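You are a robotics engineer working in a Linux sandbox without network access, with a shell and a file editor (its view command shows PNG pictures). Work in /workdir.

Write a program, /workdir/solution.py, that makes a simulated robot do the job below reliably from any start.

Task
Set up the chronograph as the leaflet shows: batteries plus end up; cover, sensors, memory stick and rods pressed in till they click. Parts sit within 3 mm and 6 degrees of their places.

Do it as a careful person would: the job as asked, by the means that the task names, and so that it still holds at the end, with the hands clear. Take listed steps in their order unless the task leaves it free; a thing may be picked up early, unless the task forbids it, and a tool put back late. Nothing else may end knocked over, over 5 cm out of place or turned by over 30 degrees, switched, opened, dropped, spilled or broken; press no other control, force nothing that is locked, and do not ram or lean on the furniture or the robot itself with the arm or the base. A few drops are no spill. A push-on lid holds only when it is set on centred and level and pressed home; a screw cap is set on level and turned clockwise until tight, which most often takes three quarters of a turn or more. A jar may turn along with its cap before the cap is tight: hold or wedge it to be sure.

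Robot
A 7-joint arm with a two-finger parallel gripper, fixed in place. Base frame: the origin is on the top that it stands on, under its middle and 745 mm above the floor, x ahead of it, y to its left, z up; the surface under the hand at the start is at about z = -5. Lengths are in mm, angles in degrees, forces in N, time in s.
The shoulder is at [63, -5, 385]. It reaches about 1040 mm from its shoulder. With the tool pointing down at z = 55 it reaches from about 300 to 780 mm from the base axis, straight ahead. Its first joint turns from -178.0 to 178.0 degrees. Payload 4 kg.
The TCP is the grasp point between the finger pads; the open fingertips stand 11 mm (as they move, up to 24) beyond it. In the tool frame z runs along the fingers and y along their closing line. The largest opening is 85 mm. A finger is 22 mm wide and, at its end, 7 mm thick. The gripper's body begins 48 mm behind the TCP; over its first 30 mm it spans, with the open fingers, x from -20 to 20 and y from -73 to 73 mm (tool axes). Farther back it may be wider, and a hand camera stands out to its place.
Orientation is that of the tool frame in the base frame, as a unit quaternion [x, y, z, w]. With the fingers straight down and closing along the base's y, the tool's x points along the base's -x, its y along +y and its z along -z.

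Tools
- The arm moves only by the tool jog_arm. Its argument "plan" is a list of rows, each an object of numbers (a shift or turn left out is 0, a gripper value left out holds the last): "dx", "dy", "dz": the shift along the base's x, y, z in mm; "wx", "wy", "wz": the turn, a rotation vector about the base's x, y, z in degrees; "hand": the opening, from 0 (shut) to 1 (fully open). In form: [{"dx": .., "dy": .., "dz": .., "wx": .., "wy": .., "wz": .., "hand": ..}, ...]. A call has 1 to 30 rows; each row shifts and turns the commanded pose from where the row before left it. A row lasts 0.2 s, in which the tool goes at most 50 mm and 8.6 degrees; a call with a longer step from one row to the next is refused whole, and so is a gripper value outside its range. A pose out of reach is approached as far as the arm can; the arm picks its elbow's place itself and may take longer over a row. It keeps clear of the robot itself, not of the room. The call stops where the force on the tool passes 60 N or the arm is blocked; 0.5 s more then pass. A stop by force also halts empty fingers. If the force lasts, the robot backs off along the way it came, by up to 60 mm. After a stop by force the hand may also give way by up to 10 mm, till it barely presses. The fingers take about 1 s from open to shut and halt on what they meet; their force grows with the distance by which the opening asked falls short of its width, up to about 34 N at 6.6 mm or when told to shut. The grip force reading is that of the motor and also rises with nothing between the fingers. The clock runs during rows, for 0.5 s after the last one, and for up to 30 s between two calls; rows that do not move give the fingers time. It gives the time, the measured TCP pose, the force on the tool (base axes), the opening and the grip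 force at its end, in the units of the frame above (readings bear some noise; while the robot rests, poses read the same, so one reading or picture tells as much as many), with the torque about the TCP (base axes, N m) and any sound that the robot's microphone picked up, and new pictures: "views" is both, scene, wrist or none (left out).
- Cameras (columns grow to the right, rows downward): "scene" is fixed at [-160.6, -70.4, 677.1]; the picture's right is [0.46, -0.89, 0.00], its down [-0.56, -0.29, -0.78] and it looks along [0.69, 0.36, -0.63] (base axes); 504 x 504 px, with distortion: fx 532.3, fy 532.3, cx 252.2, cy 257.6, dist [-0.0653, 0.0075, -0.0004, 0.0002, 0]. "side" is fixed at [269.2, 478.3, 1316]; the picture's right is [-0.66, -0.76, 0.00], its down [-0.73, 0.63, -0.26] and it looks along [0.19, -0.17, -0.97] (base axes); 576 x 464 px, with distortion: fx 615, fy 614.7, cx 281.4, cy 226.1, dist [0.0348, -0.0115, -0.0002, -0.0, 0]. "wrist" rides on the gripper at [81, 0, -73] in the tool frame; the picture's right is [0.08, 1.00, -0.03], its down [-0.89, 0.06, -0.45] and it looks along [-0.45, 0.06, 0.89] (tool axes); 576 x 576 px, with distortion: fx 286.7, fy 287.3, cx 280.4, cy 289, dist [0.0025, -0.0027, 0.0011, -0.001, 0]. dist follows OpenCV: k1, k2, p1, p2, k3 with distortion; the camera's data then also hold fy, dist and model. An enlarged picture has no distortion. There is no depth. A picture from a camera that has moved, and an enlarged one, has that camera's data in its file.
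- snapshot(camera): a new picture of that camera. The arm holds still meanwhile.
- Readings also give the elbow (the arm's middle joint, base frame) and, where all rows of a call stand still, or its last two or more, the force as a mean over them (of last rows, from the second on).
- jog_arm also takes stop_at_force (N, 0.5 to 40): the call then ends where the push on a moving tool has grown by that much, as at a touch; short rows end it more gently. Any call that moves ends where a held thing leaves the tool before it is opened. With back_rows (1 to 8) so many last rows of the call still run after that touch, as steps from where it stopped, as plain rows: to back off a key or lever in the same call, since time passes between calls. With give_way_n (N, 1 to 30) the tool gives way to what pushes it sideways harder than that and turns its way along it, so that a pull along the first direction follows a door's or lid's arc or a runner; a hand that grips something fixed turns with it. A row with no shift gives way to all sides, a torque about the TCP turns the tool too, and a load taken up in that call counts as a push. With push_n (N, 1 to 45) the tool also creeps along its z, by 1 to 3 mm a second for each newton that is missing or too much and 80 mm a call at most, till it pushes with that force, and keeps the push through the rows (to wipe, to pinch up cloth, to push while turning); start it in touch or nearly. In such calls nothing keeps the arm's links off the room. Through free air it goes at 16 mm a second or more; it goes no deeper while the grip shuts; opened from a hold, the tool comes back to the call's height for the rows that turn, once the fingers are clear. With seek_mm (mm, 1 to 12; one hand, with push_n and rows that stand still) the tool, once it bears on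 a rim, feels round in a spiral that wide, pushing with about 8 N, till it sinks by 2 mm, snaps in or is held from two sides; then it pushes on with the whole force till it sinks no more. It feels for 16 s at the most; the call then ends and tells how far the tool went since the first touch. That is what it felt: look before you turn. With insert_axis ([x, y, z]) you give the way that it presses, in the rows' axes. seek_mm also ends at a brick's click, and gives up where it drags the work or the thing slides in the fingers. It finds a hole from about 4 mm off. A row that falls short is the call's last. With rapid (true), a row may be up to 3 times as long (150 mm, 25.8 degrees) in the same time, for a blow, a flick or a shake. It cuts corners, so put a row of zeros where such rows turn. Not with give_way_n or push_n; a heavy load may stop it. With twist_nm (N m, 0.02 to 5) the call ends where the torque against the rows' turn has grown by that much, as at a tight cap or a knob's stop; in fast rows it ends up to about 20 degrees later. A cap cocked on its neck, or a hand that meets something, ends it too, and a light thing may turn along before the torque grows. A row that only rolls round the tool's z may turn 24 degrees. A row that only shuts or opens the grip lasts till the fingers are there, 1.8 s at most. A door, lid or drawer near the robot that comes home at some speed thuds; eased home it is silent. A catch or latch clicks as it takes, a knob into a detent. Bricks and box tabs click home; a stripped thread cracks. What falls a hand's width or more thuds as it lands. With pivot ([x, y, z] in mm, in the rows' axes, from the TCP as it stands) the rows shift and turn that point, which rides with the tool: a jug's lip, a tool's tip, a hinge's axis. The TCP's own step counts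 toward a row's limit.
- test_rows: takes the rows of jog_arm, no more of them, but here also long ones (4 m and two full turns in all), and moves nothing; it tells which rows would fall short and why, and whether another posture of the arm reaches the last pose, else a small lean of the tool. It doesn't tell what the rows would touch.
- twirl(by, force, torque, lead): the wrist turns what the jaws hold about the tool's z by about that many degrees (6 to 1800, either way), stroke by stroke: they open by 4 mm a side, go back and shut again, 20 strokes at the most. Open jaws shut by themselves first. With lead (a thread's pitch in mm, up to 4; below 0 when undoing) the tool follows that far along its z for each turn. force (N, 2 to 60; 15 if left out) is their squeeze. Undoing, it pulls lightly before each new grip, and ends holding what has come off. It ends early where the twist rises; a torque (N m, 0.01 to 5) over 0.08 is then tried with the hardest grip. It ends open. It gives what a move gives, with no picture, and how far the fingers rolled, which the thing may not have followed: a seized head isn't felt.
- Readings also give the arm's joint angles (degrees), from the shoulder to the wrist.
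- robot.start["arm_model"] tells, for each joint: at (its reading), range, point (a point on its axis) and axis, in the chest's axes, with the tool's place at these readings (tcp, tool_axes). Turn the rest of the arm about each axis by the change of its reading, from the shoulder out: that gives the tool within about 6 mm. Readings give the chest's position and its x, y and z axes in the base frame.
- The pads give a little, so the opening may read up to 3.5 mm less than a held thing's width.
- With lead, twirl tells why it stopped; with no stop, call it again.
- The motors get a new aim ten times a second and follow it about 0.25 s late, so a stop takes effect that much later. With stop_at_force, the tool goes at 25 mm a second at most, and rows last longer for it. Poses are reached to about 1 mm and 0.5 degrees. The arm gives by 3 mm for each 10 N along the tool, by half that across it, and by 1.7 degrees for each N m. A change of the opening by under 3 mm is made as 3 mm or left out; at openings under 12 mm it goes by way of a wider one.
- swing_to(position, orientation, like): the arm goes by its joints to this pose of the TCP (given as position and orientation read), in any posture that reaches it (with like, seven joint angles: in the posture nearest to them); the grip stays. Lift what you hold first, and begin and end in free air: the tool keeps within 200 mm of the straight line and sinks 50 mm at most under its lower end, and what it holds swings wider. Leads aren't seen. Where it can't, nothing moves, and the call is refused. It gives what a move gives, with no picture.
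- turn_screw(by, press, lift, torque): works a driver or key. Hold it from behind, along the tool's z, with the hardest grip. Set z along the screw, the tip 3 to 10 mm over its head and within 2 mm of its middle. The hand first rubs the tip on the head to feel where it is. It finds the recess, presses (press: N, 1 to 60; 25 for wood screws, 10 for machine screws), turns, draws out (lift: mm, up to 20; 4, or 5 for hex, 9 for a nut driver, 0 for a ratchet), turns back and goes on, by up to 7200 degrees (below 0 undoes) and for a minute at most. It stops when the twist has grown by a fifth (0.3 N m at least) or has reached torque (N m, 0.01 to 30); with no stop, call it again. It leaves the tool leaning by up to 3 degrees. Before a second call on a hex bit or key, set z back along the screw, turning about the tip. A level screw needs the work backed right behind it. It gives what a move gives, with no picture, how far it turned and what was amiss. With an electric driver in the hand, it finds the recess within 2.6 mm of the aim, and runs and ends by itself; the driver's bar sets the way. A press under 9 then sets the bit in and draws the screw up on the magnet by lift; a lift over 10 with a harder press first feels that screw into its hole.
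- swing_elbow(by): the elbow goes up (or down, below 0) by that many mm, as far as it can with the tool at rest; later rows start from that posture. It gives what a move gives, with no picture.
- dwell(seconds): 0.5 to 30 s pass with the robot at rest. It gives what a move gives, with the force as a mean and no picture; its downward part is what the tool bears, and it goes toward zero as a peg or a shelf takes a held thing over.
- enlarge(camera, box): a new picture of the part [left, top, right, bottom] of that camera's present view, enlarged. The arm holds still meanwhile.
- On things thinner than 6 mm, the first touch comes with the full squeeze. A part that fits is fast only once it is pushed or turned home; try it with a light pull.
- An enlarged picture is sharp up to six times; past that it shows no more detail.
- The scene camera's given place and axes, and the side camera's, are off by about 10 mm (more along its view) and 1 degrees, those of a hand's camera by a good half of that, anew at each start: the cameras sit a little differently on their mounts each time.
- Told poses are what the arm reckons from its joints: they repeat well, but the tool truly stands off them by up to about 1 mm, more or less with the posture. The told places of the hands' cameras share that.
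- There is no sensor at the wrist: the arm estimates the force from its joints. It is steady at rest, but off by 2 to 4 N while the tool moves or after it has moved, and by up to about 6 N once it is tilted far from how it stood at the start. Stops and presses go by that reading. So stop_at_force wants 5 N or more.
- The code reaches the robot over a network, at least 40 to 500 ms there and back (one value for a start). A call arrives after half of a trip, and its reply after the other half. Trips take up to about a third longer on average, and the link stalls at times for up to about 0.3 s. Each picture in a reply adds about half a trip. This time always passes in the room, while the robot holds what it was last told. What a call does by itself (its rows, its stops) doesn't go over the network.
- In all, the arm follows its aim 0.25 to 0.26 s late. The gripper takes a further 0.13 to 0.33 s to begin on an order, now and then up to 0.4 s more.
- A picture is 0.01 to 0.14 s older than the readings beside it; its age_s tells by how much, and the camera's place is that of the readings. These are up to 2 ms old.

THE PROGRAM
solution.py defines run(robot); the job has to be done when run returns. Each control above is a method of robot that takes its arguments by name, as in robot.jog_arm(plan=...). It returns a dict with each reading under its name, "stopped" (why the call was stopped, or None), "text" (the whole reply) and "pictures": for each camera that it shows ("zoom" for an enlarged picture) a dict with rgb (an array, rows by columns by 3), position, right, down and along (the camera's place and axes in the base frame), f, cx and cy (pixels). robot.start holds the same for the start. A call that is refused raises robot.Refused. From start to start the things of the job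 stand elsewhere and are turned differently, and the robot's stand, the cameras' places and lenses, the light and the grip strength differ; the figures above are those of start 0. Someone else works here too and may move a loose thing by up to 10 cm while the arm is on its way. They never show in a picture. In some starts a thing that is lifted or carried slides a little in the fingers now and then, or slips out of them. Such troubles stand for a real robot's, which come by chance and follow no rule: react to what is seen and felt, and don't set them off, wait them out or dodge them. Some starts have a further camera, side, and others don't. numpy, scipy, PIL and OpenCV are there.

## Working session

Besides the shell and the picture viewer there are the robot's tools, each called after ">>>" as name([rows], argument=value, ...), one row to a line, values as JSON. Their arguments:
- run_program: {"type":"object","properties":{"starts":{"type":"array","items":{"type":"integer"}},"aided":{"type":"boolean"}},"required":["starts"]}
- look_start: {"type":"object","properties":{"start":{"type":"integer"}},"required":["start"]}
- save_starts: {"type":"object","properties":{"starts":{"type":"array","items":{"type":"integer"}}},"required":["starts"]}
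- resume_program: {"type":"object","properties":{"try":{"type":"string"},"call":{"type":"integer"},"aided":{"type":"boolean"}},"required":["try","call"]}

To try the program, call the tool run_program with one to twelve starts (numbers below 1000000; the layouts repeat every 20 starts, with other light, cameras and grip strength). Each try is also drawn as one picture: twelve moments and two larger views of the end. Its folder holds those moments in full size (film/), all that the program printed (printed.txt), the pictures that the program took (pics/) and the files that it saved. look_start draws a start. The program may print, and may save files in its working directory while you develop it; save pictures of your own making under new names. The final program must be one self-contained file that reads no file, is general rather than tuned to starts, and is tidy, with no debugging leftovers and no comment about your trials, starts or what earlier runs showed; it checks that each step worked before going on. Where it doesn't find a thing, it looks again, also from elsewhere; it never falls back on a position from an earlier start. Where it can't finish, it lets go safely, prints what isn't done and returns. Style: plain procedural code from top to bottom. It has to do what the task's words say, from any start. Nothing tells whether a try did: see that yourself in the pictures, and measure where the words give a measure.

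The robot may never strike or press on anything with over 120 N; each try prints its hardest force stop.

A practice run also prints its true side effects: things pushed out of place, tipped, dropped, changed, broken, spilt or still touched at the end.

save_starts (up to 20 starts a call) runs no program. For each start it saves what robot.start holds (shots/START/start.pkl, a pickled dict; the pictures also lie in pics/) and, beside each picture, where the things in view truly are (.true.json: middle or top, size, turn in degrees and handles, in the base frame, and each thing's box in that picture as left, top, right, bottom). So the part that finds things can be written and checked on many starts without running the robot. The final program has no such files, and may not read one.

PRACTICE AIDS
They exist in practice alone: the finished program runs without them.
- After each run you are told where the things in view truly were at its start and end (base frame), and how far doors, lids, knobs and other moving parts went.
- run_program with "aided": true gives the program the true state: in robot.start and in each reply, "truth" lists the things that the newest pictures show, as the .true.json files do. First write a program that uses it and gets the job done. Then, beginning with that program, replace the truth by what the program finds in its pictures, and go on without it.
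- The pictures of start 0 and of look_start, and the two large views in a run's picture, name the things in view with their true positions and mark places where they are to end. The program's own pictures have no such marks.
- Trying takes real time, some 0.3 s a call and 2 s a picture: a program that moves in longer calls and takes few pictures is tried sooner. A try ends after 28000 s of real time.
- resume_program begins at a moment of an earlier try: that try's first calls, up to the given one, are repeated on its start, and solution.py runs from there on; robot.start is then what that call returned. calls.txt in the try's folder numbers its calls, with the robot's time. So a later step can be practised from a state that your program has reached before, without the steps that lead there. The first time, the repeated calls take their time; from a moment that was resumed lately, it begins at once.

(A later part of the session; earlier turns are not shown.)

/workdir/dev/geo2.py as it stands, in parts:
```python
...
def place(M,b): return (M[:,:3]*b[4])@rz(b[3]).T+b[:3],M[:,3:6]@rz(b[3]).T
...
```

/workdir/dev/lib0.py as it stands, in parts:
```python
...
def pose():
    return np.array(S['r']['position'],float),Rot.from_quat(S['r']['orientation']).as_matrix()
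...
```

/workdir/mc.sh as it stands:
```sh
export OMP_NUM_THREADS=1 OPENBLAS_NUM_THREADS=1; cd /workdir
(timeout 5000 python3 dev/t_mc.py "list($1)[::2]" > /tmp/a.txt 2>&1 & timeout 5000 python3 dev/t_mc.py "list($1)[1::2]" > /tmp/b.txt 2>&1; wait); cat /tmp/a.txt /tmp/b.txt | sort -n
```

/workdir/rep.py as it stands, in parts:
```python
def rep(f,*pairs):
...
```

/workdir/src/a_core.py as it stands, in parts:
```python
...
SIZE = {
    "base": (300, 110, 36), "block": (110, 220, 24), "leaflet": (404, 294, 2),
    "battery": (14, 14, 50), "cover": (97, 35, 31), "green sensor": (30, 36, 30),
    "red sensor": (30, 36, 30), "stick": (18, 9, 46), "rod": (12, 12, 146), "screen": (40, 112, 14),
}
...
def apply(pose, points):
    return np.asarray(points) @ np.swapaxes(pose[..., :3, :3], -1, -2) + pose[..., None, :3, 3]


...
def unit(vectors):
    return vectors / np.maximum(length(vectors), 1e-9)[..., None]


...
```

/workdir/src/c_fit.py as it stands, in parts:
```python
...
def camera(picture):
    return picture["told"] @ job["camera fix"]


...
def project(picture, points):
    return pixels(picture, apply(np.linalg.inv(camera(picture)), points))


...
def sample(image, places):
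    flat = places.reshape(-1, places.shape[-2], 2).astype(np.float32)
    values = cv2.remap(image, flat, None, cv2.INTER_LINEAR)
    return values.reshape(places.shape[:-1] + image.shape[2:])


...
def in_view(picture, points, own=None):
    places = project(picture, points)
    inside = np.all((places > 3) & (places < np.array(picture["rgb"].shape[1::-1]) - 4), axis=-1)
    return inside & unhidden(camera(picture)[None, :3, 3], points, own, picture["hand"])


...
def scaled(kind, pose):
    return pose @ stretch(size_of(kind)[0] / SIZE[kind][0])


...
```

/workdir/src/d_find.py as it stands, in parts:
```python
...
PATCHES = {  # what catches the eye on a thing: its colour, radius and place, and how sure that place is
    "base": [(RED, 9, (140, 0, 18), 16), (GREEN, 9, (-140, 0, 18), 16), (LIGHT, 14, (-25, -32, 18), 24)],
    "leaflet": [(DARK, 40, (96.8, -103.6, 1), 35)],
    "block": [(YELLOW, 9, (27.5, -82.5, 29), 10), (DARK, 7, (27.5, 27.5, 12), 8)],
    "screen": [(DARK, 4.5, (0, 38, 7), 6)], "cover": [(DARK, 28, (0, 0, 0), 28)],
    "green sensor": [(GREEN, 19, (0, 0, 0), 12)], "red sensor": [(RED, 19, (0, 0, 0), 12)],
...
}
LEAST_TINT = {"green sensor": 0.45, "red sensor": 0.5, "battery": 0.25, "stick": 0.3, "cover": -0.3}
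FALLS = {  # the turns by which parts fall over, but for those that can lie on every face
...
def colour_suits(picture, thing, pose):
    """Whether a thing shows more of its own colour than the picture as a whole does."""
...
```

```bash
cd /workdir && cat src/f_job.py; cat build.py; cat dev/t_lie.py; cat dev/flip.py; cat sm.sh sd.sh lg.sh
```

```text
# ---------------------------------------------------------------- checking on things

def close_look(part, pose, span, slack=(8, 8, 0, 0, 0, 8)):
    """The merit and the pose of a part near a pose, in a picture from where the hand is."""
    top = 25 if part["kind"] == "rod" else 0
    point = apply(scaled(part["kind"], pose), [0, 0, top])[0]
    picture = zoom(point, length(size_of(part["kind"])) / 2 - top + span)
    merit, seen = examine(picture, part, [pose], span, slack)
    #D log('close_look', part['kind'], round(merit, 2), gap(pose, seen))
    return merit, seen


def still_there(thing):
    """Whether a look from above, or a second one, shows a thing about where it was. Notes its pose."""
    pictures = []
    for _ in range(2):
        pictures += look_at(thing["pose"][:3, 3], length(size_of(thing["kind"])) / 2 + 35, pictures)
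        for picture in pictures[-1:]:
            merit, pose = examine(picture, thing, [thing["pose"]], 5 if thing["on"] else 15)
            #D log('   merit', round(merit, 2), gap(thing['pose'], pose))
            if merit > (FAIR if thing["on"] else SURE):
                put(thing, pose)
                return True
    return False


def find_again(thing, guess=None):
    """Looks for a thing that may have been moved, or have fallen to a guessed pose. Tells whether it was found."""
    is_part, guess = thing["kind"] in STEPS, thing["pose"] if guess is None else guess
    #D log('!! find_again', thing['kind'])
    if thing["on"] and not find_again(thing["on"]):
        return False
    if (thing["on"] or not is_part) and still_there(thing):
        return True
    thing.update(lost=True, on=None, depth=0.0)
    return is_part and pin_down(thing, guess) or search_about(guess[:3, 3], thing)


def check_in_hand(unsure=False):
    """Measures how the part lies in the fingers, in which it may have slid. Tells whether it shows there."""
    part, believed = job["held"], job["in hand"]
    kind, size = part["kind"], size_of(part["kind"])
    picture = zoom((job["tool"] @ believed)[:3, 3], length(size) / 2 + 8)
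    to_camera, down = np.linalg.inv(camera(picture)) @ job["tool"], -job["tool"][2, :3]

    def fit_from(guess, slack):
        """x: a shift and turn, a slide downward, and an error of the camera in judging distance."""
        def lie(x):
            return moved(guess, x[:6] + x[6] * np.r_[down, 0, 0, 0])

        def views(x):
            return [to_camera @ scaled(kind, lie(x)) @ stretch(1 + x[7])]

        x, share, count = fit([picture], part, views, slack, (4, 3, 2, 1.2, 0.8))
        #D DBG['x'] = x
        return share * min(1.0, count / 10), lie(x)

    def change(pose):
        return length(apply(pose, corners(kind)) - apply(believed, corners(kind))).max()

    share, seen = fit_from(believed, (0.3, 0.3, 0.3, 0.3, 0.7, 1, 4, 0.015))
    #D log('   first', round(share, 2), DBG['x'] * [1, 1, 1, 1, 1, 1, 1, 100])
    if unsure or share < 0.6:
        guesses = [moved(believed, np.r_[sunk * down + [ahead, 0, 0], 0, tipped, 0])
                   for sunk, ahead, tipped in grid((-5, 0, 6, 12), (0, -6, 6), (0, -14, 14)).T]
        fits = [(share, seen)] + [fit_from(guess, (4, 1, 4, 2, 10, 4, 0, 0.004)) for guess in guesses]
        share, seen = max(fits, key=lambda one: one[0] - 0.006 * change(one[1]))
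    #D log('in_hand', kind, round(share, 2), gap(believed, seen), round(change(seen), 1))
    if share > 0.5 and (kind not in ROUND or change(seen) > 1.8):
        job["in hand"] = seen
    return share > 0.5


def check_base(seat):
    """Measures the base anew from where the hand is, most finely at a seat. Tells whether it shows there."""
    base = job["base"]
    spot = apply(scaled("base", base["pose"]), [*seat, 18])[0]
    pictures = [zoom(base["pose"][:3, 3], 170), zoom(spot, 60)]
    pose, share = refine(pictures, base, base["pose"], (3, 3, 0, 0, 0, 1))
    #D log('base', round(share, 2), gap(base['pose'], pose))
    if share > 0.4:
        put(base, refine(pictures[1:], base, pose, (0.5, 0.5, 0, 0, 0, 0), (1, 0.6))[0])
    return share > 0.4


# ---------------------------------------------------------------- taking a part

def creep(pose, way, distances):
    """Nears a pose from the given side in ever shorter steps. Tells whether nothing was in the way."""
    for distance in distances:
        goal = shift(*distance * np.asarray(way)) @ pose
        step = 5 if length(gap(job["tool"], goal)[:3]) > 20 else 2
        if not glide(goal, step, rest=2, stop_at_force=12):
            return False
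    return True


def grasp(part, plan, tool):
    """Goes down to a part, grips it and lifts it. Tells whether it is in the hand."""
    if creep(tool, -tool[:3, 2], (22, 6, 0)):
        #D log('creep err', gap(tool, job['tool']))
        set_opening(0)
        if plan["width"] - 3.5 < job["opening"] < (plan["opening"] - 2 if plan["rough"] else plan["width"] + 2):
            centred = shift(y=-(np.linalg.inv(job["tool"]) @ tool)[1, 3]) @ np.linalg.inv(job["tool"]) @ part["pose"]
            job.update({"held": part, "in hand": centred, "plan": plan})
            glide(shift(z=part["depth"] + 8) @ job["tool"], 5, stop_at_force=35)
            glide(job["tool"] @ shift(z=-40), 10)
            return True
    #D log('!! grasp failed', job['opening'], plan['width'])
    set_opening(plan["opening"])
    glide(tool @ shift(z=-65), 10)
    return False


def fetch(part, seat):
    """Takes a part up, in a grip that suits its seat. Tells whether that worked."""
    for attempt in range(5):
        options = plans(part, seat)
        #D log('== fetch', part['kind'], seat, [round(p['cost'], 1) for p in options[:3]])
        for plan in options[attempt // 2:][:5] or options:
            set_opening(plan["opening"])
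            if travel(plan["tool"] @ shift(z=-65), plan["joints"]):
                merit, pose = close_look(part, part["pose"], 7)
                seen = merit > (FAIR if part["on"] or attempt else SURE)
                grip = np.linalg.inv(part["pose"]) @ plan["tool"]
                part["pose"] = pose if seen else part["pose"]
                tool = part["pose"] @ grip
                cost, _ = way_costs(taking_ways(part, tool[None]), hand_balls(job["opening"]), [part], margin=-4)
                if (seen or attempt) and np.isfinite(cost[0]) and grasp(part, plan, tool):
                    return True
                break
        if not find_again(part):
            return False
    return False


# ---------------------------------------------------------------- setting a part down

def carry_over(goals, height, extra=0.0):
    """Carries the held part to above the handiest of some poses; gives that one's index, or None."""
    ways = setting_ways(goals @ np.linalg.inv(job["in hand"]), height)
    for margin in (0.8, -1.5):
        cost, joints = way_costs(ways, hand_balls(job["opening"] + 9), [job["held"]], margin)
        index = first_reached(ways[:, 0], cost + extra, joints)
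        if index is not None and not dropped():
            return index
    return None


def lower(tool):
    """Lowers the hand toward a pose, and a little past it, till it touches."""
    glide(shift(z=-8) @ tool, 1.5, rest=0, stop_at_force=7)
    #D log('touch', gap(tool, job['tool']))


def above(tool):
    """How much higher than in that pose the hand is."""
    return job["tool"][2, 3] - tool[2, 3]


def ease_off(idle):
    """Rises till the hand hardly presses; idle is the force that it read in free air."""
    for _ in range(4):
        push = job["force"][2] - idle[2]
        if push > 4:
            glide(shift(z=push / STIFFNESS) @ job["tool"], 4)


def let_go():
    """Opens the fingers a little and backs away from the part."""
    part = job["held"]
    part.update(pose=job["tool"] @ job["in hand"], on=None, depth=0.0)
    set_opening(job["opening"] + 9)
    job["held"] = None
    glide(job["tool"] @ shift(z=-60), 10)


def insert(part, goal):
    """Brings the held part down into its seat, feeling for it if need be. Tells whether it went in."""
    kind, tool, clicks = part["kind"], goal @ np.linalg.inv(job["in hand"]), job["clicks"]
    rim, over, still = way_in(kind, "rim"), way_in(kind, "over"), [np.zeros(6)] * 6

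    def halted(low, high):
        """Whether the part stands that high over its seat, still held and not clicked in."""
        return low < above(tool) < high and job["clicks"] == clicks and not dropped()

    if creep(tool, (0, 0, 1), (over + 12, over + 6, over + 2)) and not dropped():
        #D log('creep err', gap(shift(z=over + 2) @ tool, job['tool']), 'rim', round(rim, 1))
        idle, at_rim = job["force"], (max(rim - 4, 3), rim + 7)
        lower(tool)
        if halted(*at_rim):
            ease_off(idle)
            lower(tool)
        if halted(*at_rim):
            ease_off(idle)
            jog(still, push_n=12, seek_mm=2.5, insert_axis=[0, 0, -1])
            #D log('seek', gap(tool, job['tool']))
        if halted(2, max(rim - 2.5, 5)):
            jog(still, push_n=15, insert_axis=[0, 0, -1])
            #D log('push', gap(tool, job['tool']))
        entered = halted(-5, np.clip(rim - 2.5, 5, 10)) or job["clicks"] > clicks
        ease_off(idle)
        if entered and not dropped():
            return True
    #D log('!! insert failed')
    glide(shift(z=over + 12 - above(tool)) @ job["tool"], 4)
    glide(job["tool"] @ shift(z=-35), 10)
    return False


def set_in(part, seat):
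    """Carries the held part to its seat, sets it in and lets go. Tells whether that worked."""
    kind, base = part["kind"], job["base"]
    for attempt in range(4):
        index = carry_over(seat_pose(kind, seat) @ alike(kind), way_in(kind, "over"))
        if index is None:
            return False
        check_in_hand(unsure=attempt > 0)
        if not check_base(seat):
            if not find_again(base):
                return False
            continue
        goal = seat_pose(kind, seat) @ alike(kind)[index]
        if insert(part, goal):
            let_go()
            part.update(pose=goal, on=base, depth=way_in(kind, "over"))
            return True
    return False


def below_hand():
    """The pose of the held part, were it straight below on what lies there."""
    pose = job["tool"] @ job["in hand"]
    return shift(z=level_at(pose[:3, 3]) - foot(job["held"]["kind"], pose)) @ pose


def set_down(pose):
    """Lowers the held part toward a pose till it touches, and lets go."""
    tool = pose @ np.linalg.inv(job["in hand"])
    if creep(tool, (0, 0, 1), (12,)):
        idle = job["force"]
        lower(tool)
        ease_off(idle)
    let_go()


def put_aside(part):
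    """Sets the held part on a free spot of the table, righted if the grip allows. Tells whether that worked."""
    for frame in job["plan"]["frames"]:
        spots, later = free_spots(part, frame)
        #D log('!! put_aside', len(spots), frame[:3, 2], later.min(initial=99))
        index = carry_over(spots, 0, later) if len(spots) else None
        if index is not None:
            if not job["plan"]["rough"]:
                check_in_hand()
            set_down(spots[index])
            part["pose"] = spots[index]
            return True
    return False


# ---------------------------------------------------------------- making a part fast

def touch(point, thing):
    """Sets the shut fingers on a thing from above. Gives the tool's pose that would have them at that point,
    or None if there is no way to it, and the force that was read in free air."""
    heading, tilt = grid(bearing(job["tool"][:, 0]) + np.arange(0, 360, 30), (0, 12, -12, 24, -24))
    tools = shift(*point) @ downward(heading, tilt) @ shift(9 * np.sign(tilt), 0, -fingertip(0))
    ways = np.stack([shift(z=40) @ tools, shift(z=2) @ tools], axis=1)
    cost, joints = way_costs(ways, hand_balls(0), [thing])
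    set_opening(0)
    index = first_reached(ways[:, 0], cost + abs(tilt) / 6, joints)
    #D log('touch', thing['kind'], index is not None and tilt[index])
    if index is None:
        return None, None
    creep(tools[index], (0, 0, 1), (20, 14))
    idle = job["force"]
    lower(tools[index])
    return tools[index], idle


def press_home(part):
    """Presses on a part's top, harder and harder, till it clicks or, having no catch, is all the way down.
    Tells whether it went home."""
    catch, clicks, sunk = STEPS[part["kind"]]["clicks"], job["clicks"], np.zeros(6)
    tool, idle = touch(apply(part["pose"], [0, 0, size_of(part["kind"])[2] / 2])[0], part)
    if tool is None:
        return False
    touching = job["tool"]
    for _ in range(16):
        push, proud, drift = job["force"] - idle, above(tool), gap(touching, job["tool"])[:2]
        home = job["clicks"] > clicks if catch else abs(proud) < 2
        if home or proud < -3 or push[2] > (15 if not catch else 38 if proud > 3 else 44):
            break
        step = np.r_[(push[:2] / 3 - 2 * drift).clip(-5, 5), -5.5, 0, 0, 0] / STIFFNESS
        jog([step / 2] * 2 + [np.zeros(6)] * 2)
        sunk += step
    #D log('pressed', gap(tool, job['tool']), job['force'] - idle, home)
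    jog([-sunk / 5] * 5)
    glide(shift(z=50) @ tool, 10)
    return home


def sits_right(part):
    """Whether a picture shows the part in its seat."""
    pictures = []
    for _ in range(4):
        merit, pose = close_look(part, part["pose"], 3, (2, 2, 0, 0, 0, 3))
        off = gap(part["pose"], pose)
        if merit > FAIR and length(off[:3]) < 3 and length(off[3:]) < 6:
            return True
        pictures += look_at(part["pose"][:3, 3], 100, pictures)
    return False


# ---------------------------------------------------------------- the job

def bring(part, seat):
    """Gets a part into its seat, making room or taking it anew as often as need be. Tells whether that worked."""
    for _ in range(8):
        taken = is_loose(part) and not part["lost"] and hindrance(part) or part
        if not fetch(taken, seat):
            return False
        if taken is part and job["plan"]["direct"] and not dropped():
            check_in_hand()
            if set_in(part, seat):
                return True
        if not dropped() and not put_aside(taken) and not dropped():
            return False
        #D log('!! dropped' if dropped() else 'aside')
        guess = below_hand() if dropped() else taken["pose"]
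        job["held"] = None
        if not find_again(taken, guess):
            return False
    return False


def make_fast(part, clicks):
    """Presses a part home, unless it has clicked since clicks were counted. Tells whether it sits as it should."""
    home = job["clicks"] > clicks or press_home(part) or press_home(part)
    #D home or log('!! NOT HOME')
    return home and (STEPS[part["kind"]]["clicks"] or sits_right(part))


def mount(kind, seat):
    """Takes a loose part of that kind to a seat and makes it fast there. Tells whether that worked."""
    loose = [part for part in job["things"] if part["kind"] == kind and is_loose(part)]
    clicks = job["clicks"]
    for part in sorted(loose, key=lambda part: -abs(length(part["pose"][:2, 3] - SHOULDER[:2]) - 450)):
        for _ in range(3):
            if not bring(part, seat):
                break
            if make_fast(part, clicks):
                #D log('SEATED', kind)
                return True
            #D log('!! NOT SEATED', kind)
        if job["held"] or part["on"] is job["base"]:
            break
    return False


def begin(robot):
    job.clear()
    job.update({"robot": robot, "lens": robot.start["pictures"]["wrist"], "camera fix": np.eye(4),
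                "scale": 1.0, "leaflet scale": 1.0, "table": -5.0, "things": [], "ground": [np.zeros(2)],
                "area": np.zeros((1, 3)), "held": None, "clicks": 0, "pictures": 0, "slopes": {}})
    note(robot.start)
    job["mount"] = np.linalg.inv(job["tool"]) @ told_camera(job["lens"])
    glide(shift(z=90) @ job["tool"], 40)


def run(robot):
    begin(robot)
    missing = take_stock()
    #D log('STOCK', missing, job['scale'], job['table'], gap(np.eye(4), job['camera fix'])); [log('  ', t['kind'], t['pose'][:3, 3], round(bearing(t['pose'][:, 0]))) for t in job['things']]
    if missing:
        print(f"Nothing is done: the {missing} was not found.")
        return
    todo = [(kind, seat) for kind, step in STEPS.items()
            for seat in sorted(step["seats"], key=lambda seat: length(seat_pose(kind, seat)[:3, 3] - SHOULDER))]
    while todo and mount(*todo[0]):
        todo.pop(0)
    if job["held"] and not put_aside(job["held"]):
        set_down(below_hand())
    look_at(job["base"]["pose"][:3, 3], 200)
    print("Not done: " + ", ".join(kind for kind, _ in todo) if todo else "The chronograph is set up.")
import sys,glob,re
src=''.join(open(f).read() for f in sorted(glob.glob('src/*.py')))
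src=re.sub(r'(?m)^(\s*)#D ',r'\1',src) if sys.argv[1:] else re.sub(r'(?m)^ *#D .*\n','',src)
open('solution.py','w').write((src+''.join(open(f'dev/{a}.py').read() for a in sys.argv[1:])).rstrip()+'\n')
compile(open('solution.py').read(),'solution.py','exec')
# lie_of on logged pin_down pictures against truth: python3 dev/t_lie.py KIND|all RUN ...
exec(open('/workdir/dev/dbg.py').read())
import re,time
for r in sys.argv[2:]:
    L=load(r); d=sorted(glob.glob(f'/workdir/runs/*{r}'))[-1]; ns=[]; out=[]; last=None
    for l in open(d+'/log.txt'):
        m=re.match(r'  #(\d+) pic look_at/pin_down',l)
        if m: ns.append(int(m[1]))
        if l.startswith('lie_of'):
            kind=re.match(r'lie_of ([a-z ]+) ',l)[1]; these,ns=ns,[]
            if sys.argv[1]!='all' and kind not in sys.argv[1].split(',') or not these: continue
            P=[use(L[n]) for n in these]
            parts=[t for t in job['things'] if t['kind']==kind and not t['on']]
            aim=at_height(P[0],(288,288),job['table']+10)
            part=min(parts,key=lambda t:(not t['lost'],length(t['pose'][:3,3]-aim)))
            T=[t for p in P for t in p['truth'] if NAMES.get(t['name'])==kind and vacant(part,shift(*t['centre'])) and np.all(np.abs(project(P[0],np.array(t['centre'],float))-288)<260)]
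            key=(kind,T and T[0]['tilt'],T and T[0]['centre'][2],part['lost'])
            if key==last and kind=='cover': continue
            last=key
            m,pose=lie_of(P,part,part["pose"]); t=min(T,key=lambda t:length(t['centre']-pose[:3,3]),default=None)
            out.append('%s#%d %.2f '%(kind[:3],these[-1],m)+('none' if t is None else 'e%.0f t%d/%d'%(length(t['centre']-pose[:3,3]),np.degrees(np.arccos(np.clip(pose[2,2],-1,1))),t['tilt'])))
    print(r,' | '.join(out),flush=True)

# ======== development: prefer a flipped wrist when taking
_plans=plans; _awk=awkwardness
def plans(part,seat):
    global awkwardness
    awkwardness=lambda q:_awk(q)+2.5*(q[...,5]>0)+1.5*(abs(q[...,4])<70)
    try: return _plans(part,seat)
    finally: awkwardness=_awk
# summary of run logs: bash sm.sh RUNPREFIX
for d in /workdir/runs/$1*; do echo "--- $(basename $d): $(tail -1 $d/printed.txt | cut -c1-100)"; python3 - $d/log.txt <<'P' | cut -c1-1500
import sys,re
o=[];n=''
for l in open(sys.argv[1]):
    l=l.rstrip()
    if l.startswith('  #'):
        n=l.split()[0]
        for w in re.findall(r'heard: (?!snap)[a-z, ]+|stopped[^:]*: (?!touch|it sank).{0,50}',l): o.append(n+' '+re.sub(r'stopped[^:]*: ','STOP ',w))
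    elif l.startswith('== fetch'): o.append('|'+l[9:12]+n+'('+re.sub(r'.*\[([^,\]]*).*',r'\1',l)+')')
    elif 'REFUSED' in l: o.append('@R')
    elif l.startswith('!! no route'): o.append('@N')
    elif l.startswith('!!'): o.append('!'+l.strip()[3:24])
    elif l.startswith('seek'): o.append('s')
    elif l.startswith('pressed'): o.append('P%.0f'%abs(float(l.split('[')[2].split(']')[0].split()[-1]))+('' if l.endswith('True') else 'X'))
    elif l.startswith('close_look'): o.append(re.search(r' 0?(\.\d+) \[',l).group(1))
    elif l.startswith(('real',)): o.append(l)
s=' '.join(o)
print(re.sub(r'(@[RN] )+',lambda m:'[refused%d noroute%d] '%(m.group().count('R'),m.group().count('N')),s))
P
done
# summary of recoveries: bash sd.sh RUNPREFIX
for d in /workdir/runs/$1*; do echo "--- $(basename $d): $(tail -1 $d/printed.txt | cut -c1-100)"; python3 - $d/log.txt <<'P' | cut -c1-${2:-900}
import sys,re
o=[[]];n=''
for l in open(sys.argv[1]):
    l=re.sub(r' +',' ',l.rstrip()) if not l.startswith('  #') else l; a=o[-1].append
    if l.startswith('  #'):
        n=l.split()[0]
        for w in re.findall(r'heard: (?!snap|thud)[a-z, ]+|stopped[^:]*: (?!touch|it sank).{0,30}',l): a(n+' '+re.sub(r'stopped[^:]*: ','STOP ',w))
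    elif l.startswith('== fetch'): a('|'+l[9:12]+n+'('+re.sub(r'.*\[([^,\]]*).*',r'\1',l)+')')
    elif 'REFUSED' in l: a('@R')
    elif l.startswith('!! no route'): a('@N')
    elif l.startswith('!! find_again') or l.startswith('!! dropped'): pass
    elif l.startswith('!!'):
        a('!'+re.sub(r'\.\d+','',l.strip()[3:])[:28 if 'DROP' in l else 12])
        if 'MOUNT' in l: o.append([])
    elif l.startswith('lie_of'):
        m=re.search(r' (0\.\d+) .*up \[(.*)\] foot (.*)',l); a('L%s%s'%(n,m[1][1:])+(' up(%s)f%.0f'%(','.join('%.1f'%float(v) for v in m[2].split()).replace('0.0','0').replace('1.0','1').replace('-0,','0,'),float(m[3])) if float(m[1])>.15 else ''))
    elif l.startswith('seek'): a('s')
    elif l.startswith('SEATED'): a('OK'); o.append([])
    elif l.startswith('pressed'): a('P%.0f'%abs(float(l.split('[')[2].split(']')[0].split()[-1]))+('' if l.endswith('True') else 'X'))
    elif l.startswith('close_look'): a(re.search(r' 0?(\.\d+) \[',l).group(1))
    elif l.startswith(('real',)): a(l)
short=[]
for s in map(' '.join,o):
    s=re.sub(r'(@[RN] )+',lambda m:'[ref%d nor%d] '%(m.group().count('R'),m.group().count('N')),s)
    if '!' in s or 'L#' in s or 'STOP' in s or s.count('|')>1: print(s)
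    else: short.append(re.sub(r'#\d+| OK','',s))
print(' '.join(short))
P
done
# bash lg.sh RUNDIRSUFFIX from to [grep -v pattern]
d=$(ls -d /workdir/runs/*$1 | tail -1)
awk -v a=$2 -v b=$3 '/^  #/{n=substr($1,2)+0} n>=a&&n<=b' $d/log.txt | grep -v -E "${4:-zzzz}" | sed -E 's/ [0-9]+s (jog_a|swing)/ \1/; s/stop_at_force/saf/; s/jog_a //; s/  +/ /g; s/, /,/g' | cut -c1-190
```

```bash
cd /workdir && grep -n "def colour_suits" -A14 src/d_find.py && ls runs | tail -12 && cat dev/dbg.py | head -40 && time python3 dev/t_lie.py rod 027_start56
```

```text
84:def colour_suits(picture, thing, pose):
85-    """Whether a thing shows more of its own colour than the picture as a whole does."""
86-    if thing["kind"] not in LEAST_TINT:
87-        return True
88-    colour, _, place, _ = PATCHES[thing["kind"]][0]
89-    pose = scaled(thing["kind"], pose) @ shift(*place)
90-    facing = min(SIZE[thing["kind"]]) / 2 * unit(apply(np.linalg.inv(pose), camera(picture)[:3, 3])[0, :2])
91-    points = apply(pose, [(*facing, z) for z in range(-14, 7, 4)])
92-    points = points[in_view(picture, points, thing)]
93-    least = np.median(picture["tone"][::8, ::8] @ colour) + LEAST_TINT[thing["kind"]]
94-    return len(points) > 0 and np.median(sample(picture["tone"], project(picture, points)) @ colour) > least
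95-
96-
97-def sightings(pictures, thing, fallen=False, height_slack=0):
98-    """Poses at which the pictures may show a thing, as (merit, pose, picture), the best first."""
025_start52
025_start53
026_start47
026_start48
026_start50
026_start57
027_start43
027_start46
027_start49
027_start56
028_start43
029_start42
import pickle,sys,glob,os
sys.path.insert(0,'/workdir')
for f in sorted(glob.glob('/workdir/src/*.py')): exec(compile(open(f).read().replace('#D ',''),f,'exec'))
from mont import mont
np.set_printoptions(precision=2,suppress=True,linewidth=170)
NAMES={'chronograph base':'base','chronograph parts block':'block','chronograph leaflet':'leaflet','battery':'battery','battery cover':'cover','green sensor':'green sensor','red sensor':'red sensor','memory stick':'stick','screen rod':'rod','light screen':'screen'}
_N=[0]; DBG={}
def log(*a): DBG.get('v') and print(*a)
def prep(p):
    p=dict(p); _N[0]+=1; p['number']=_N[0]; job.setdefault('slopes',{}); p['told']=told_camera(p); p.setdefault('hand',[]); p['tone']=np.log(p['rgb'].astype(np.float32)+14); return p
def draw(pic,items,gain=1.5):
    im=(255*(pic['rgb'][:,:,::-1]/255.)**(1/gain)).astype(np.uint8).copy()
    for th,pose in items:
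        e=seen_edges(pic,th,np.linalg.inv(camera(pic))@scaled(th['kind'],pose))
        for q in e['places']: cv2.circle(im,tuple((q*16).astype(int)),20,(255,0,255),-1,cv2.LINE_AA,4)
    return im
def load(r):
    d=sorted(glob.glob(f'/workdir/runs/*{r}'))[-1]
    L=pickle.load(open(d+'/log.pkl','rb')); F=sorted(glob.glob(d+'/pics/*_zoom.png'),key=lambda f:int(os.path.basename(f).split('_')[0]))
    F=F[len(F)-len(L):] if len(F)>len(L) else F
    for p,f in zip(L,F): p['file']=f
    return {p['n']:p for p in L}
def use(p):
    p=dict(p); p['rgb']=cv2.imread(p['file'])[:,:,::-1].copy(); job.update(pickle.loads(pickle.dumps(p['state'])))
    p=prep(p); p['hand']=hand_boxes(); return p
def true_things(L):
    T={}
    for p in L.values():
        if p['tag'].startswith('survey'):
            for t in p['truth']:
                if t['name'] in NAMES: T[(t['name'],tuple(t['centre']))]=t
    out=[]
    for t in T.values():
        k=NAMES[t['name']]; pose=shift(*t['centre'])@turn('z',t['yaw'])
        if any(o['kind']==k and length(o['pose'][:3,3]-pose[:3,3])<5 for o in out): continue
        if k=='leaflet': pose=pose@shift(0,-19.5)@turn('x',60)
        out.append({'kind':k,'pose':pose,'t':t})
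    return out
027_start56 rod#801 0.25 e16 t76/70 | rod#807 0.22 e4 t108/70 | rod#813 0.10 none | rod#819 0.05 e155 t72/70 | rod#843 0.13 e174 t108/70 | rod#849 0.14 none | rod#855 0.12 e140 t3/70 | rod#887 0.13 none | rod#894 0.47 e1 t70/70 | rod#900 0.23 e133 t109/70 | rod#912 0.12 none | rod#944 0.10 none | rod#950 0.10 none | rod#956 0.15 none | rod#962 0.05 none | rod#989 0.07 e74 t3/0 | rod#995 0.11 none | rod#1001 0.14 none | rod#1007 0.08 none | rod#1033 0.24 e2 t108/70 | rod#1039 0.33 e1 t0/0 | rod#1045 0.08 e34 t0/0 | rod#1087 0.08 none | rod#1095 0.09 none | rod#1101 0.18 none | rod#1107 0.14 none | rod#1115 0.04 none | rod#1121 0.09 none | rod#1127 0.07 none | rod#1134 0.12 e202 t90/70 | rod#1140 0.18 e24 t70/70 | rod#1164 0.07 none | rod#1170 0.07 e155 t108/70 | rod#1176 0.07 none | rod#1182 0.32 e2 t72/70 | rod#1188 0.23 e5 t108/70 | rod#1209 0.38 e1 t90/90 | rod#1263 0.39 e1 t90/90 | rod#1321 0.40 e1 t90/90 | rod#1375 0.39 e1 t90/90 | rod#1396 0.45 e1 t90/90 | rod#1450 0.47 e1 t90/90 | rod#1468 0.47 e1 t90/90 | rod#1505 0.46 e1 t90/90 | rod#1522 0.47 e1 t90/90 | rod#1590 0.46 e1 t90/90 | rod#1607 0.45 e1 t90/90 | rod#1679 0.08 none | rod#1685 0.07 none | rod#1691 0.15 none | rod#1697 0.14 e16 t108/82
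real	6m55.119s
user	6m51.935s
sys	0m0.489s
```

```bash
cd /workdir && python3 - <<'E'
from rep import rep
rep('d_find.py', ('def colour_suits','def sightings'), '''def colour_suits(picture, thing, pose):
    """Whether a thing shows more of its colour than the whole picture does; a fallen rod's pin, than its far end."""
    kind = thing["kind"]
    if kind not in LEAST_TINT or kind == "rod" and pose[2, 2] > 0.9:
        return True
    (colour, _, place, _), pose = PATCHES[kind][0], scaled(kind, pose)
    facing = min(SIZE[kind]) / 2 * unit(apply(np.linalg.inv(pose), camera(picture)[:3, 3])[0, :2])

    def tint(heights):
        points = apply(pose, [(*facing, z) for z in heights])
        points = points[in_view(picture, points, thing)]
        return np.median(sample(picture["tone"], project(picture, points)) @ colour) if len(points) else np.nan

    if kind == "rod":
        return tint(range(60, 70, 2)) - tint(range(-68, -58, 2)) > LEAST_TINT[kind]
    return tint(place[2] + np.arange(-14, 7, 4)) - np.median(picture["tone"][::8, ::8] @ colour) > LEAST_TINT[kind]


''', '"stick": 0.3, "cover": -0.3}', '"stick": 0.3, "cover": -0.3, "rod": 0.3}')
E
grep -n "def colour_suits" -A24 src/d_find.py; cat rep.py
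(time python3 dev/t_lie.py rod 027_start56) > /tmp/tlie.txt 2>&1 &
bash mc.sh 'range(-39,-33)' 2>&1 | tail -12; wait; cat /tmp/tlie.txt
```

```text
84:def colour_suits(picture, thing, pose):
85-    """Whether a thing shows more of its colour than the whole picture does; a fallen rod's pin, than its far end."""
86-    kind = thing["kind"]
87-    if kind not in LEAST_TINT or kind == "rod" and pose[2, 2] > 0.9:
88-        return True
89-    (colour, _, place, _), pose = PATCHES[kind][0], scaled(kind, pose)
90-    facing = min(SIZE[kind]) / 2 * unit(apply(np.linalg.inv(pose), camera(picture)[:3, 3])[0, :2])
91-
92-    def tint(heights):
93-        points = apply(pose, [(*facing, z) for z in heights])
94-        points = points[in_view(picture, points, thing)]
95-        return np.median(sample(picture["tone"], project(picture, points)) @ colour) if len(points) else np.nan
96-
97-    if kind == "rod":
98-        return tint(range(60, 70, 2)) - tint(range(-68, -58, 2)) > LEAST_TINT[kind]
99-    return tint(place[2] + np.arange(-14, 7, 4)) - np.median(picture["tone"][::8, ::8] @ colour) > LEAST_TINT[kind]
100-
101-
102-def sightings(pictures, thing, fallen=False, height_slack=0):
103-    """Poses at which the pictures may show a thing, as (merit, pose, picture), the best first."""
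104-    kind, found = thing["kind"], []
105-    for patch in PATCHES[kind]:
106-        for picture, point, rest in leads(pictures, kind, patch, fallen):
107-            across = length((np.abs(rest[:3, :3]) @ size_of(kind))[:2])
108-            count = 1 if kind in ROUND and rest[2, 2] > 0.9 else int(np.clip(across / 2, 25, 75))
def rep(f,*pairs):
    s=open('/workdir/src/'+f).read()
    for a,b in zip(pairs[::2],pairs[1::2]):
        if isinstance(a,tuple):
            i=s.index(a[0]); j=s.index(a[1],i+1) if a[1] else len(s); s=s[:i]+b+s[j:]
        else:
            assert s.count(a)==1,(f,a,s.count(a)); s=s.replace(a,b)
    open('/workdir/src/'+f,'w').write(s)
027_start56 rod#801 0.11 e29 t99/70 | rod#807 0.39 e3 t72/70 | rod#813 0.07 none | rod#819 0.04 e160 t0/70 | rod#843 0.15 e36 t72/70 | rod#849 0.06 none | rod#855 0.12 e140 t3/70 | rod#887 0.07 none | rod#894 0.47 e1 t70/70 | rod#900 0.15 e6 t81/70 | rod#912 0.12 none | rod#944 0.07 none | rod#950 0.09 none | rod#956 0.08 none | rod#962 0.04 none | rod#989 0.07 e74 t3/0 | rod#995 0.06 none | rod#1001 0.14 none | rod#1007 0.00 none | rod#1033 0.05 e57 t2/70 | rod#1039 0.33 e1 t0/0 | rod#1045 0.08 e34 t0/0 | rod#1087 0.06 none | rod#1095 0.09 none | rod#1101 0.11 none | rod#1107 0.14 none | rod#1115 0.04 none | rod#1121 0.00 none | rod#1127 0.03 none | rod#1134 0.07 e104 t0/70 | rod#1140 0.06 e104 t0/70 | rod#1164 0.05 none | rod#1170 0.12 e113 t3/70 | rod#1176 0.05 none | rod#1182 0.07 e113 t0/70 | rod#1188 0.07 e137 t2/70 | rod#1209 0.38 e1 t90/90 | rod#1263 0.39 e1 t90/90 | rod#1321 0.40 e1 t90/90 | rod#1375 0.39 e1 t90/90 | rod#1396 0.45 e1 t90/90 | rod#1450 0.47 e1 t90/90 | rod#1468 0.47 e1 t90/90 | rod#1505 0.46 e1 t90/90 | rod#1522 0.47 e1 t90/90 | rod#1590 0.46 e1 t90/90 | rod#1607 0.45 e1 t90/90 | rod#1679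 0.03 none | rod#1685 0.08 none | rod#1691 0.07 none | rod#1697 0.04 e151 t0/82

real	6m39.299s
user	6m9.068s
sys	0m0.312s
```

```bash
cd /workdir && python3 - <<'E'
from rep import rep
rep('d_find.py','tint(range(-68, -58, 2))','tint(range(-68, 50, 8))',"a fallen rod's pin, than its far end.","a fallen rod's pin, than its shaft.")
E
cat mc.sh; ls dev; (time python3 dev/t_lie.py rod 027_start56) > /tmp/tlie.txt 2>&1 &
sleep 1; cd /workdir; sed -n 1,200p dev/mock.py | cut -c1-220 | head -90
```

```text
export OMP_NUM_THREADS=1 OPENBLAS_NUM_THREADS=1; cd /workdir
(timeout 5000 python3 dev/t_mc.py "list($1)[::2]" > /tmp/a.txt 2>&1 & timeout 5000 python3 dev/t_mc.py "list($1)[1::2]" > /tmp/b.txt 2>&1; wait); cat /tmp/a.txt /tmp/b.txt | sort -n
crop.py
dbg.py
drop.py
exp1.py
exp2.py
exp3.py
exp4.py
exp5.py
exp6.py
flip.py
geo1.py
geo2.py
geo3.py
geo4.py
geo5.py
hinder.py
hooks.py
kin.py
lay.py
layouts.pkl
lib0.py
move.py
moves.py
ov.py
show.py
t_base.py
t_cal.py
t_fall.py
t_find.py
t_find2.py
t_hand.py
t_leaf.py
t_lie.py
t_map.py
t_mc.py
t_plan.py
t_ref.py
tru.pysed: can't read dev/mock.py: No such file or directory
```

```bash
cd /workdir && cat dev/t_mc.py | cut -c1-240; cat /tmp/a.txt /tmp/b.txt
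```

```text
# planner on synthetic layouts with a kinematic mock robot: python3 dev/t_mc.py 'range(0,20)' [v]
exec(open('/workdir/dev/dbg.py').read())
import time
LAY=pickle.load(open('/workdir/dev/layouts.pkl','rb'))
def kit_frame(J):
    b=[t for t in J['things'] if t['kind']=='base'][0]['pose']; k=[t for t in J['things'] if t['kind']=='block'][0]['pose']
    return shift(*b[:2,3])@turn('z',bearing(b[:,0])+180*((k[:3,3]-b[:3,3])@b[:3,0]<0))
def hull(t): return cv2.convexHull(apply(t['pose'],corners(t['kind']))[:,:2].astype(np.float32))[:,0]
def apart(a,b):
    if cv2.intersectConvexConvex(a,b)[0]>0: return -1
    return min([-cv2.pointPolygonTest(a,tuple(map(float,p)),True) for p in b]+[-cv2.pointPolygonTest(b,tuple(map(float,p)),True) for p in a])
def synth(seed):
    if seed<0: return job.update(pickle.loads(pickle.dumps(LAY[-seed])))
    r=np.random.default_rng(seed)
    while True:
        i,j=r.integers(20,40,2); J=pickle.loads(pickle.dumps(LAY[j])); job.update(J)
        K=kit_frame(LAY[i])@shift(*r.normal(0,10,2))@turn('z',r.normal(0,3)); M=K@np.linalg.inv(kit_frame(J))
        for t in job['things']: t['pose']=M@t['pose']
        if max(length(t['pose'][:2,3]) for t in job['things'] if t['on'])<850 and min(length(t['pose'][:2,3]) for t in job['things'] if t['on'])>300: break
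    placed=[hull(t) for t in job['things'] if t['kind'] in('base','block','leaflet')]+[np.float32([[-90,-128],[125,-128],[125,215],[-90,215]])]
    for t in job['things']:
        if t['kind'] in STEPS and not t['on']:
            same=('battery','green sensor','red sensor') if t['kind'] in('battery','green sensor','red sensor') else (t['kind'],)
            while True:
                O=LAY[r.integers(20,40)]; o=r.choice([x for x in O['things'] if x['kind'] in same])
                P=K@np.linalg.inv(kit_frame(O))@o['pose']@shift(*r.normal(0,20,2))@turn('z',r.normal(0,15) if len(same)==1 else r.uniform(0,360)); P[2,3]=t['pose'][2,3]; t['pose']=P
                if length(P[:2,3])<960 and all(apart(hull(t),h)>float(os.environ.get('GAP',12)) for h in placed): break
            placed.append(hull(t))
    job['ground']=[np.zeros(2)]
    for t in job['things']: claim(t['kind'],t['pose'])
class Mock:
    class Refused(Exception): pass
    def reply(s): return {'position':s.T[:3,3],'orientation':Rotation.from_matrix(s.T[:3,:3]).as_quat(),'joint angles':s.q,'contact_force':[0,0,0],'gripper_width':s.w,'text':'','stopped':None}
    def swing_to(s,position,like,orientation):
        s.q=np.array(like); s.T=shift(*position); s.T[:3,:3]=Rotation.from_quat(orientation).as_matrix(); return s.reply()
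    def jog_arm(s,plan,**k):
        for r in plan:
            if 'hand' in r: s.w=max(r['hand']*85,s.block)
            else: s.T=moved(s.T,[r[k] for k in('dx','dy','dz','wx','wy','wz')])
        o=postures(s.T[None]).reshape(-1,7); c=np.nan_to_num(length(o-s.q),nan=1e9)
        if c.min()<1e8: s.q=o[c.argmin()]
        else: EV.append('OUT')
        return s.reply()
EV=[]
def log(*a):
    if len(sys.argv)>2: print(*a)
    if a[0]=='== fetch' and (not a[3] or a[3][0]>8): EV.append(a[1][:3]+str(a[3][0] if a[3] else ' NONE'))
    if a[0] in('!! no route','!! put_aside'): EV.append(a[0][3:6]+(job['held'] or {'kind':''})['kind'][:3])
close_look=lambda part,pose,*a:(.5,pose); check_in_hand=lambda **k:True; check_base=lambda s:True
def find_again(t,p=None): look_at(t['pose'][:3,3],50); return True
zoom=lambda *a:{'told':job['tool']@job['mount']}
_grasp=grasp
def grasp(part,plan,tool):
    room=clearance(tool,hand_balls(plan['opening']),[part])[0]
    if room<.5: EV.append('tight%.1f'%room)
    R.block=plan['width']; ok=_grasp(part,plan,tool); R.block=0; return ok
lower=lambda tool:glide(tool)
def press_home(part):
    tool,_=touch(apply(part["pose"], [0, 0, size_of(part["kind"])[2] / 2])[0], part)
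    if tool is None: EV.append('notouch'); return False
    glide(shift(z=50)@tool); return True
if __name__=='__main__':
  for seed in eval(sys.argv[1]):
    synth(seed); R=Mock(); R.q=np.array([29.4,26.5,-11.0,90.9,6.1,53.1,137.1]); R.T=tool_at(R.q); R.w=85; R.block=0
    job.update(robot=R,clicks=0,held=None); note(R.reply()); EV.clear(); t0=time.time(); res='ok'
    for kind,step in STEPS.items():
        for seat in sorted(step["seats"], key=lambda seat: length(seat_pose(kind, seat)[:3, 3] - SHOULDER)):
            if res=='ok' and not mount(kind,seat): res='FAIL %s %s %s'%(kind,'held' if job['held'] else '',[t['pose'][:2,3].round().tolist() for t in job['things'] if t['kind']==kind and t['on'] is not job['base']])
    if res!='ok' or EV: print(seed,res,' '.join(e for i,e in enumerate(EV) if e not in EV[:i])[:150],round(time.time()-t0),flush=True)
```

```bash
cd /workdir && sleep 330; cat /tmp/tlie.txt; python3 build.py hooks flip && cat dev/drop.py | cut -c1-200 | head -50
```

```text
# ======== development: let parts fall on the way to test recovery
_swing=swing; DROP={'rng':None}
def swing(q,pose):
    part=job['held']
    if DROP['rng'] is None: DROP['rng']=np.random.default_rng(int(job['lens']['rgb'].sum()))
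    rng=DROP['rng']
    if part and 'fate' not in part:
        part['fate']=int(rng.integers(0,2)) if rng.random()<{'battery':.5,'rod':.5,'screen':.15,'cover':.6,'stick':.8}.get(part['kind'],.4) else -1
    if part and part['fate']>0 and length(gap(job['tool'],pose)[:2])<30: part['fate']-=1
    elif part and part['fate']>=0:
        part['fate']=-1; m=job['joints']+(q-job['joints'])*rng.random()
        if not _swing(m,tool_at(m)): return False
        log('!! DROP',part['kind'],(job['tool']@job['in hand'])[:3,3])
        set_opening(job['opening']+4); set_opening(0)
        return False
    return _swing(q,pose)
_mount=mount
def mount(kind,seat):
    ok=_mount(kind,seat)
    if not ok:
        log('!! MOUNT FAILED',kind); print('failed',kind)
        if job['held'] and not put_aside(job['held']): return False
        for t in job['things']:
            if t['kind']==kind and t.get('fate') and t['on'] is not job['base']: job['things']=[o for o in job['things'] if o is not t]
    return True
```

>>> run_program(starts=[43,44], aided=true)

```text
start 43: the program ran to its end; ended at 1435 s after 634 calls; force stops 0; side effects: none; picture: runs/030_start43/film.png
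truly, at the start (base frame, mm): chronograph base middle [381.0, 109.0, 16.0], turned -33.0 degrees; battery middle [513.0, -21.0, 21.0], turned 141.0 degrees; battery middle [720.0, -290.0, 21.0], turned -13.0 degrees; battery middle [585.0, -41.0, 21.0], turned -67.0 degrees; light screen middle [778.0, -250.0, 4.0], turned -111.0 degrees; light screen middle [445.0, -217.0, 4.0], turned -33.0 degrees; green sensor middle [776.0, 52.0, 11.0], turned 13.0 degrees; red sensor middle [597.0, -376.0, 11.0], turned -177.0 degrees; battery cover middle [422.0, -78.0, 12.0], turned -71.0 degrees; memory stick middle [658.0, -251.0, 30.0], turned 149.0 degrees; screen rod middle [615.0, -221.0, 70.0], turned -109.0 degrees; screen rod middle [645.0, -178.0, 70.0], turned 28.0 degrees; screen rod middle [675.0, -135.0, 70.0], turned -57.0 degrees; screen rod middle [705.0, -93.0, 70.0], turned 106.0 degrees; chronograph leaflet middle [581.0, 197.0, 125.0], turned -31.0 degrees; reducer ring middle [211.0, 225.0, 6.0], turned -141.0 degrees
truly, at the end (base frame, mm): chronograph base middle [375.0, 109.0, 16.0], turned -32.0 degrees; battery middle [411.0, 111.0, 32.0], turned -100.0 degrees; battery middle [363.0, 142.0, 32.0], turned -150.0 degrees; battery middle [387.0, 126.0, 32.0], turned 34.0 degrees; light screen middle [283.0, 168.0, 138.0], turned 148.0 degrees; light screen middle [467.0, 51.0, 138.0], turned 148.0 degrees; green sensor middle [283.0, 167.0, 33.0], turned -32.0 degrees; red sensor middle [467.0, 50.0, 33.0], turned 148.0 degrees; battery cover middle [387.0, 126.0, 46.0], turned 147.0 degrees; memory stick middle [405.0, 56.0, 42.0], turned -31.0 degrees; screen rod middle [487.0, 80.0, 78.0], turned 70.0 degrees; screen rod middle [448.0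, 20.0, 78.0], turned -178.0 degrees; screen rod middle [303.0, 198.0, 78.0], turned 143.0 degrees; screen rod middle [264.0, 137.0, 78.0], turned 112.0 degrees; chronograph leaflet middle [581.0, 197.0, 125.0], turned -31.0 degrees; reducer ring middle [211.0, 225.0, 6.0], turned -141.0 degrees
truly, parts that move: blind slat turns from -2 (shut) to 82 (open) degrees: 0 at the start, 0 to 0 on the way, 0 at the end
The chronograph is set up.

start 44: the program ran to its end; ended at 354 s after 141 calls; force stops 0; side effects: none; picture: runs/030_start44/film.png
truly, at the start (base frame, mm): chronograph base middle [276.0, 163.0, 16.0], turned -80.0 degrees; battery middle [410.0, -144.0, 21.0], turned 169.0 degrees; battery middle [181.0, -418.0, 21.0], turned -46.0 degrees; battery middle [120.0, -309.0, 21.0], turned -99.0 degrees; light screen middle [328.0, -117.0, 2.0], turned -178.0 degrees; light screen middle [397.0, -43.0, 2.0], turned 29.0 degrees; green sensor middle [470.0, -293.0, 10.0], turned -101.0 degrees; red sensor middle [308.0, -359.0, 10.0], turned 112.0 degrees; battery cover middle [156.0, 114.0, 11.0], turned -96.0 degrees; memory stick middle [232.0, -308.0, 31.0], turned 100.0 degrees; screen rod middle [222.0, -251.0, 74.0], turned -61.0 degrees; screen rod middle [278.0, -242.0, 74.0], turned -95.0 degrees; screen rod middle [333.0, -232.0, 74.0], turned 80.0 degrees; screen rod middle [389.0, -222.0, 74.0], turned 55.0 degrees; chronograph leaflet middle [567.0, -17.0, 126.0], turned -81.0 degrees; chronograph parts block middle [310.0, -265.0, 7.0], turned -80.0 degrees
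truly, at the end (base frame, mm): chronograph base middle [276.0, 163.0, 16.0], turned -80.0 degrees; battery middle [410.0, -145.0, 21.0], turned 169.0 degrees; battery middle [181.0, -418.0, 21.0], turned -46.0 degrees; battery middle [303.0, 137.0, 33.0], turned 124.0 degrees; light screen middle [328.0, -117.0, 2.0], turned -178.0 degrees; light screen middle [397.0, -43.0, 2.0], turned 29.0 degrees; green sensor middle [470.0, -293.0, 10.0], turned -101.0 degrees; red sensor middle [308.0, -359.0, 10.0], turned 112.0 degrees; battery cover middle [156.0, 114.0, 11.0], turned -96.0 degrees; memory stick middle [232.0, -308.0, 31.0], turned 100.0 degrees; screen rod middle [222.0, -251.0, 74.0], turned -61.0 degrees; screen rod middle [278.0, -242.0, 74.0], turned -95.0 degrees; screen rod middle [333.0, -232.0, 74.0], turned 80.0 degrees; screen rod middle [389.0, -222.0, 74.0], turned 55.0 degrees; reducer ring middle [375.0, 339.0, 4.0], turned 157.0 degrees; chronograph leaflet middle [567.0, -17.0, 126.0], turned -81.0 degrees
truly, parts that move: blind slat turns from -2 (shut) to 82 (open) degrees: 0 at the start, 0 to 0 on the way, 0 at the end
Not done: battery, battery, cover, green sensor, red sensor, stick, rod, rod, rod, rod, screen, screen
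```

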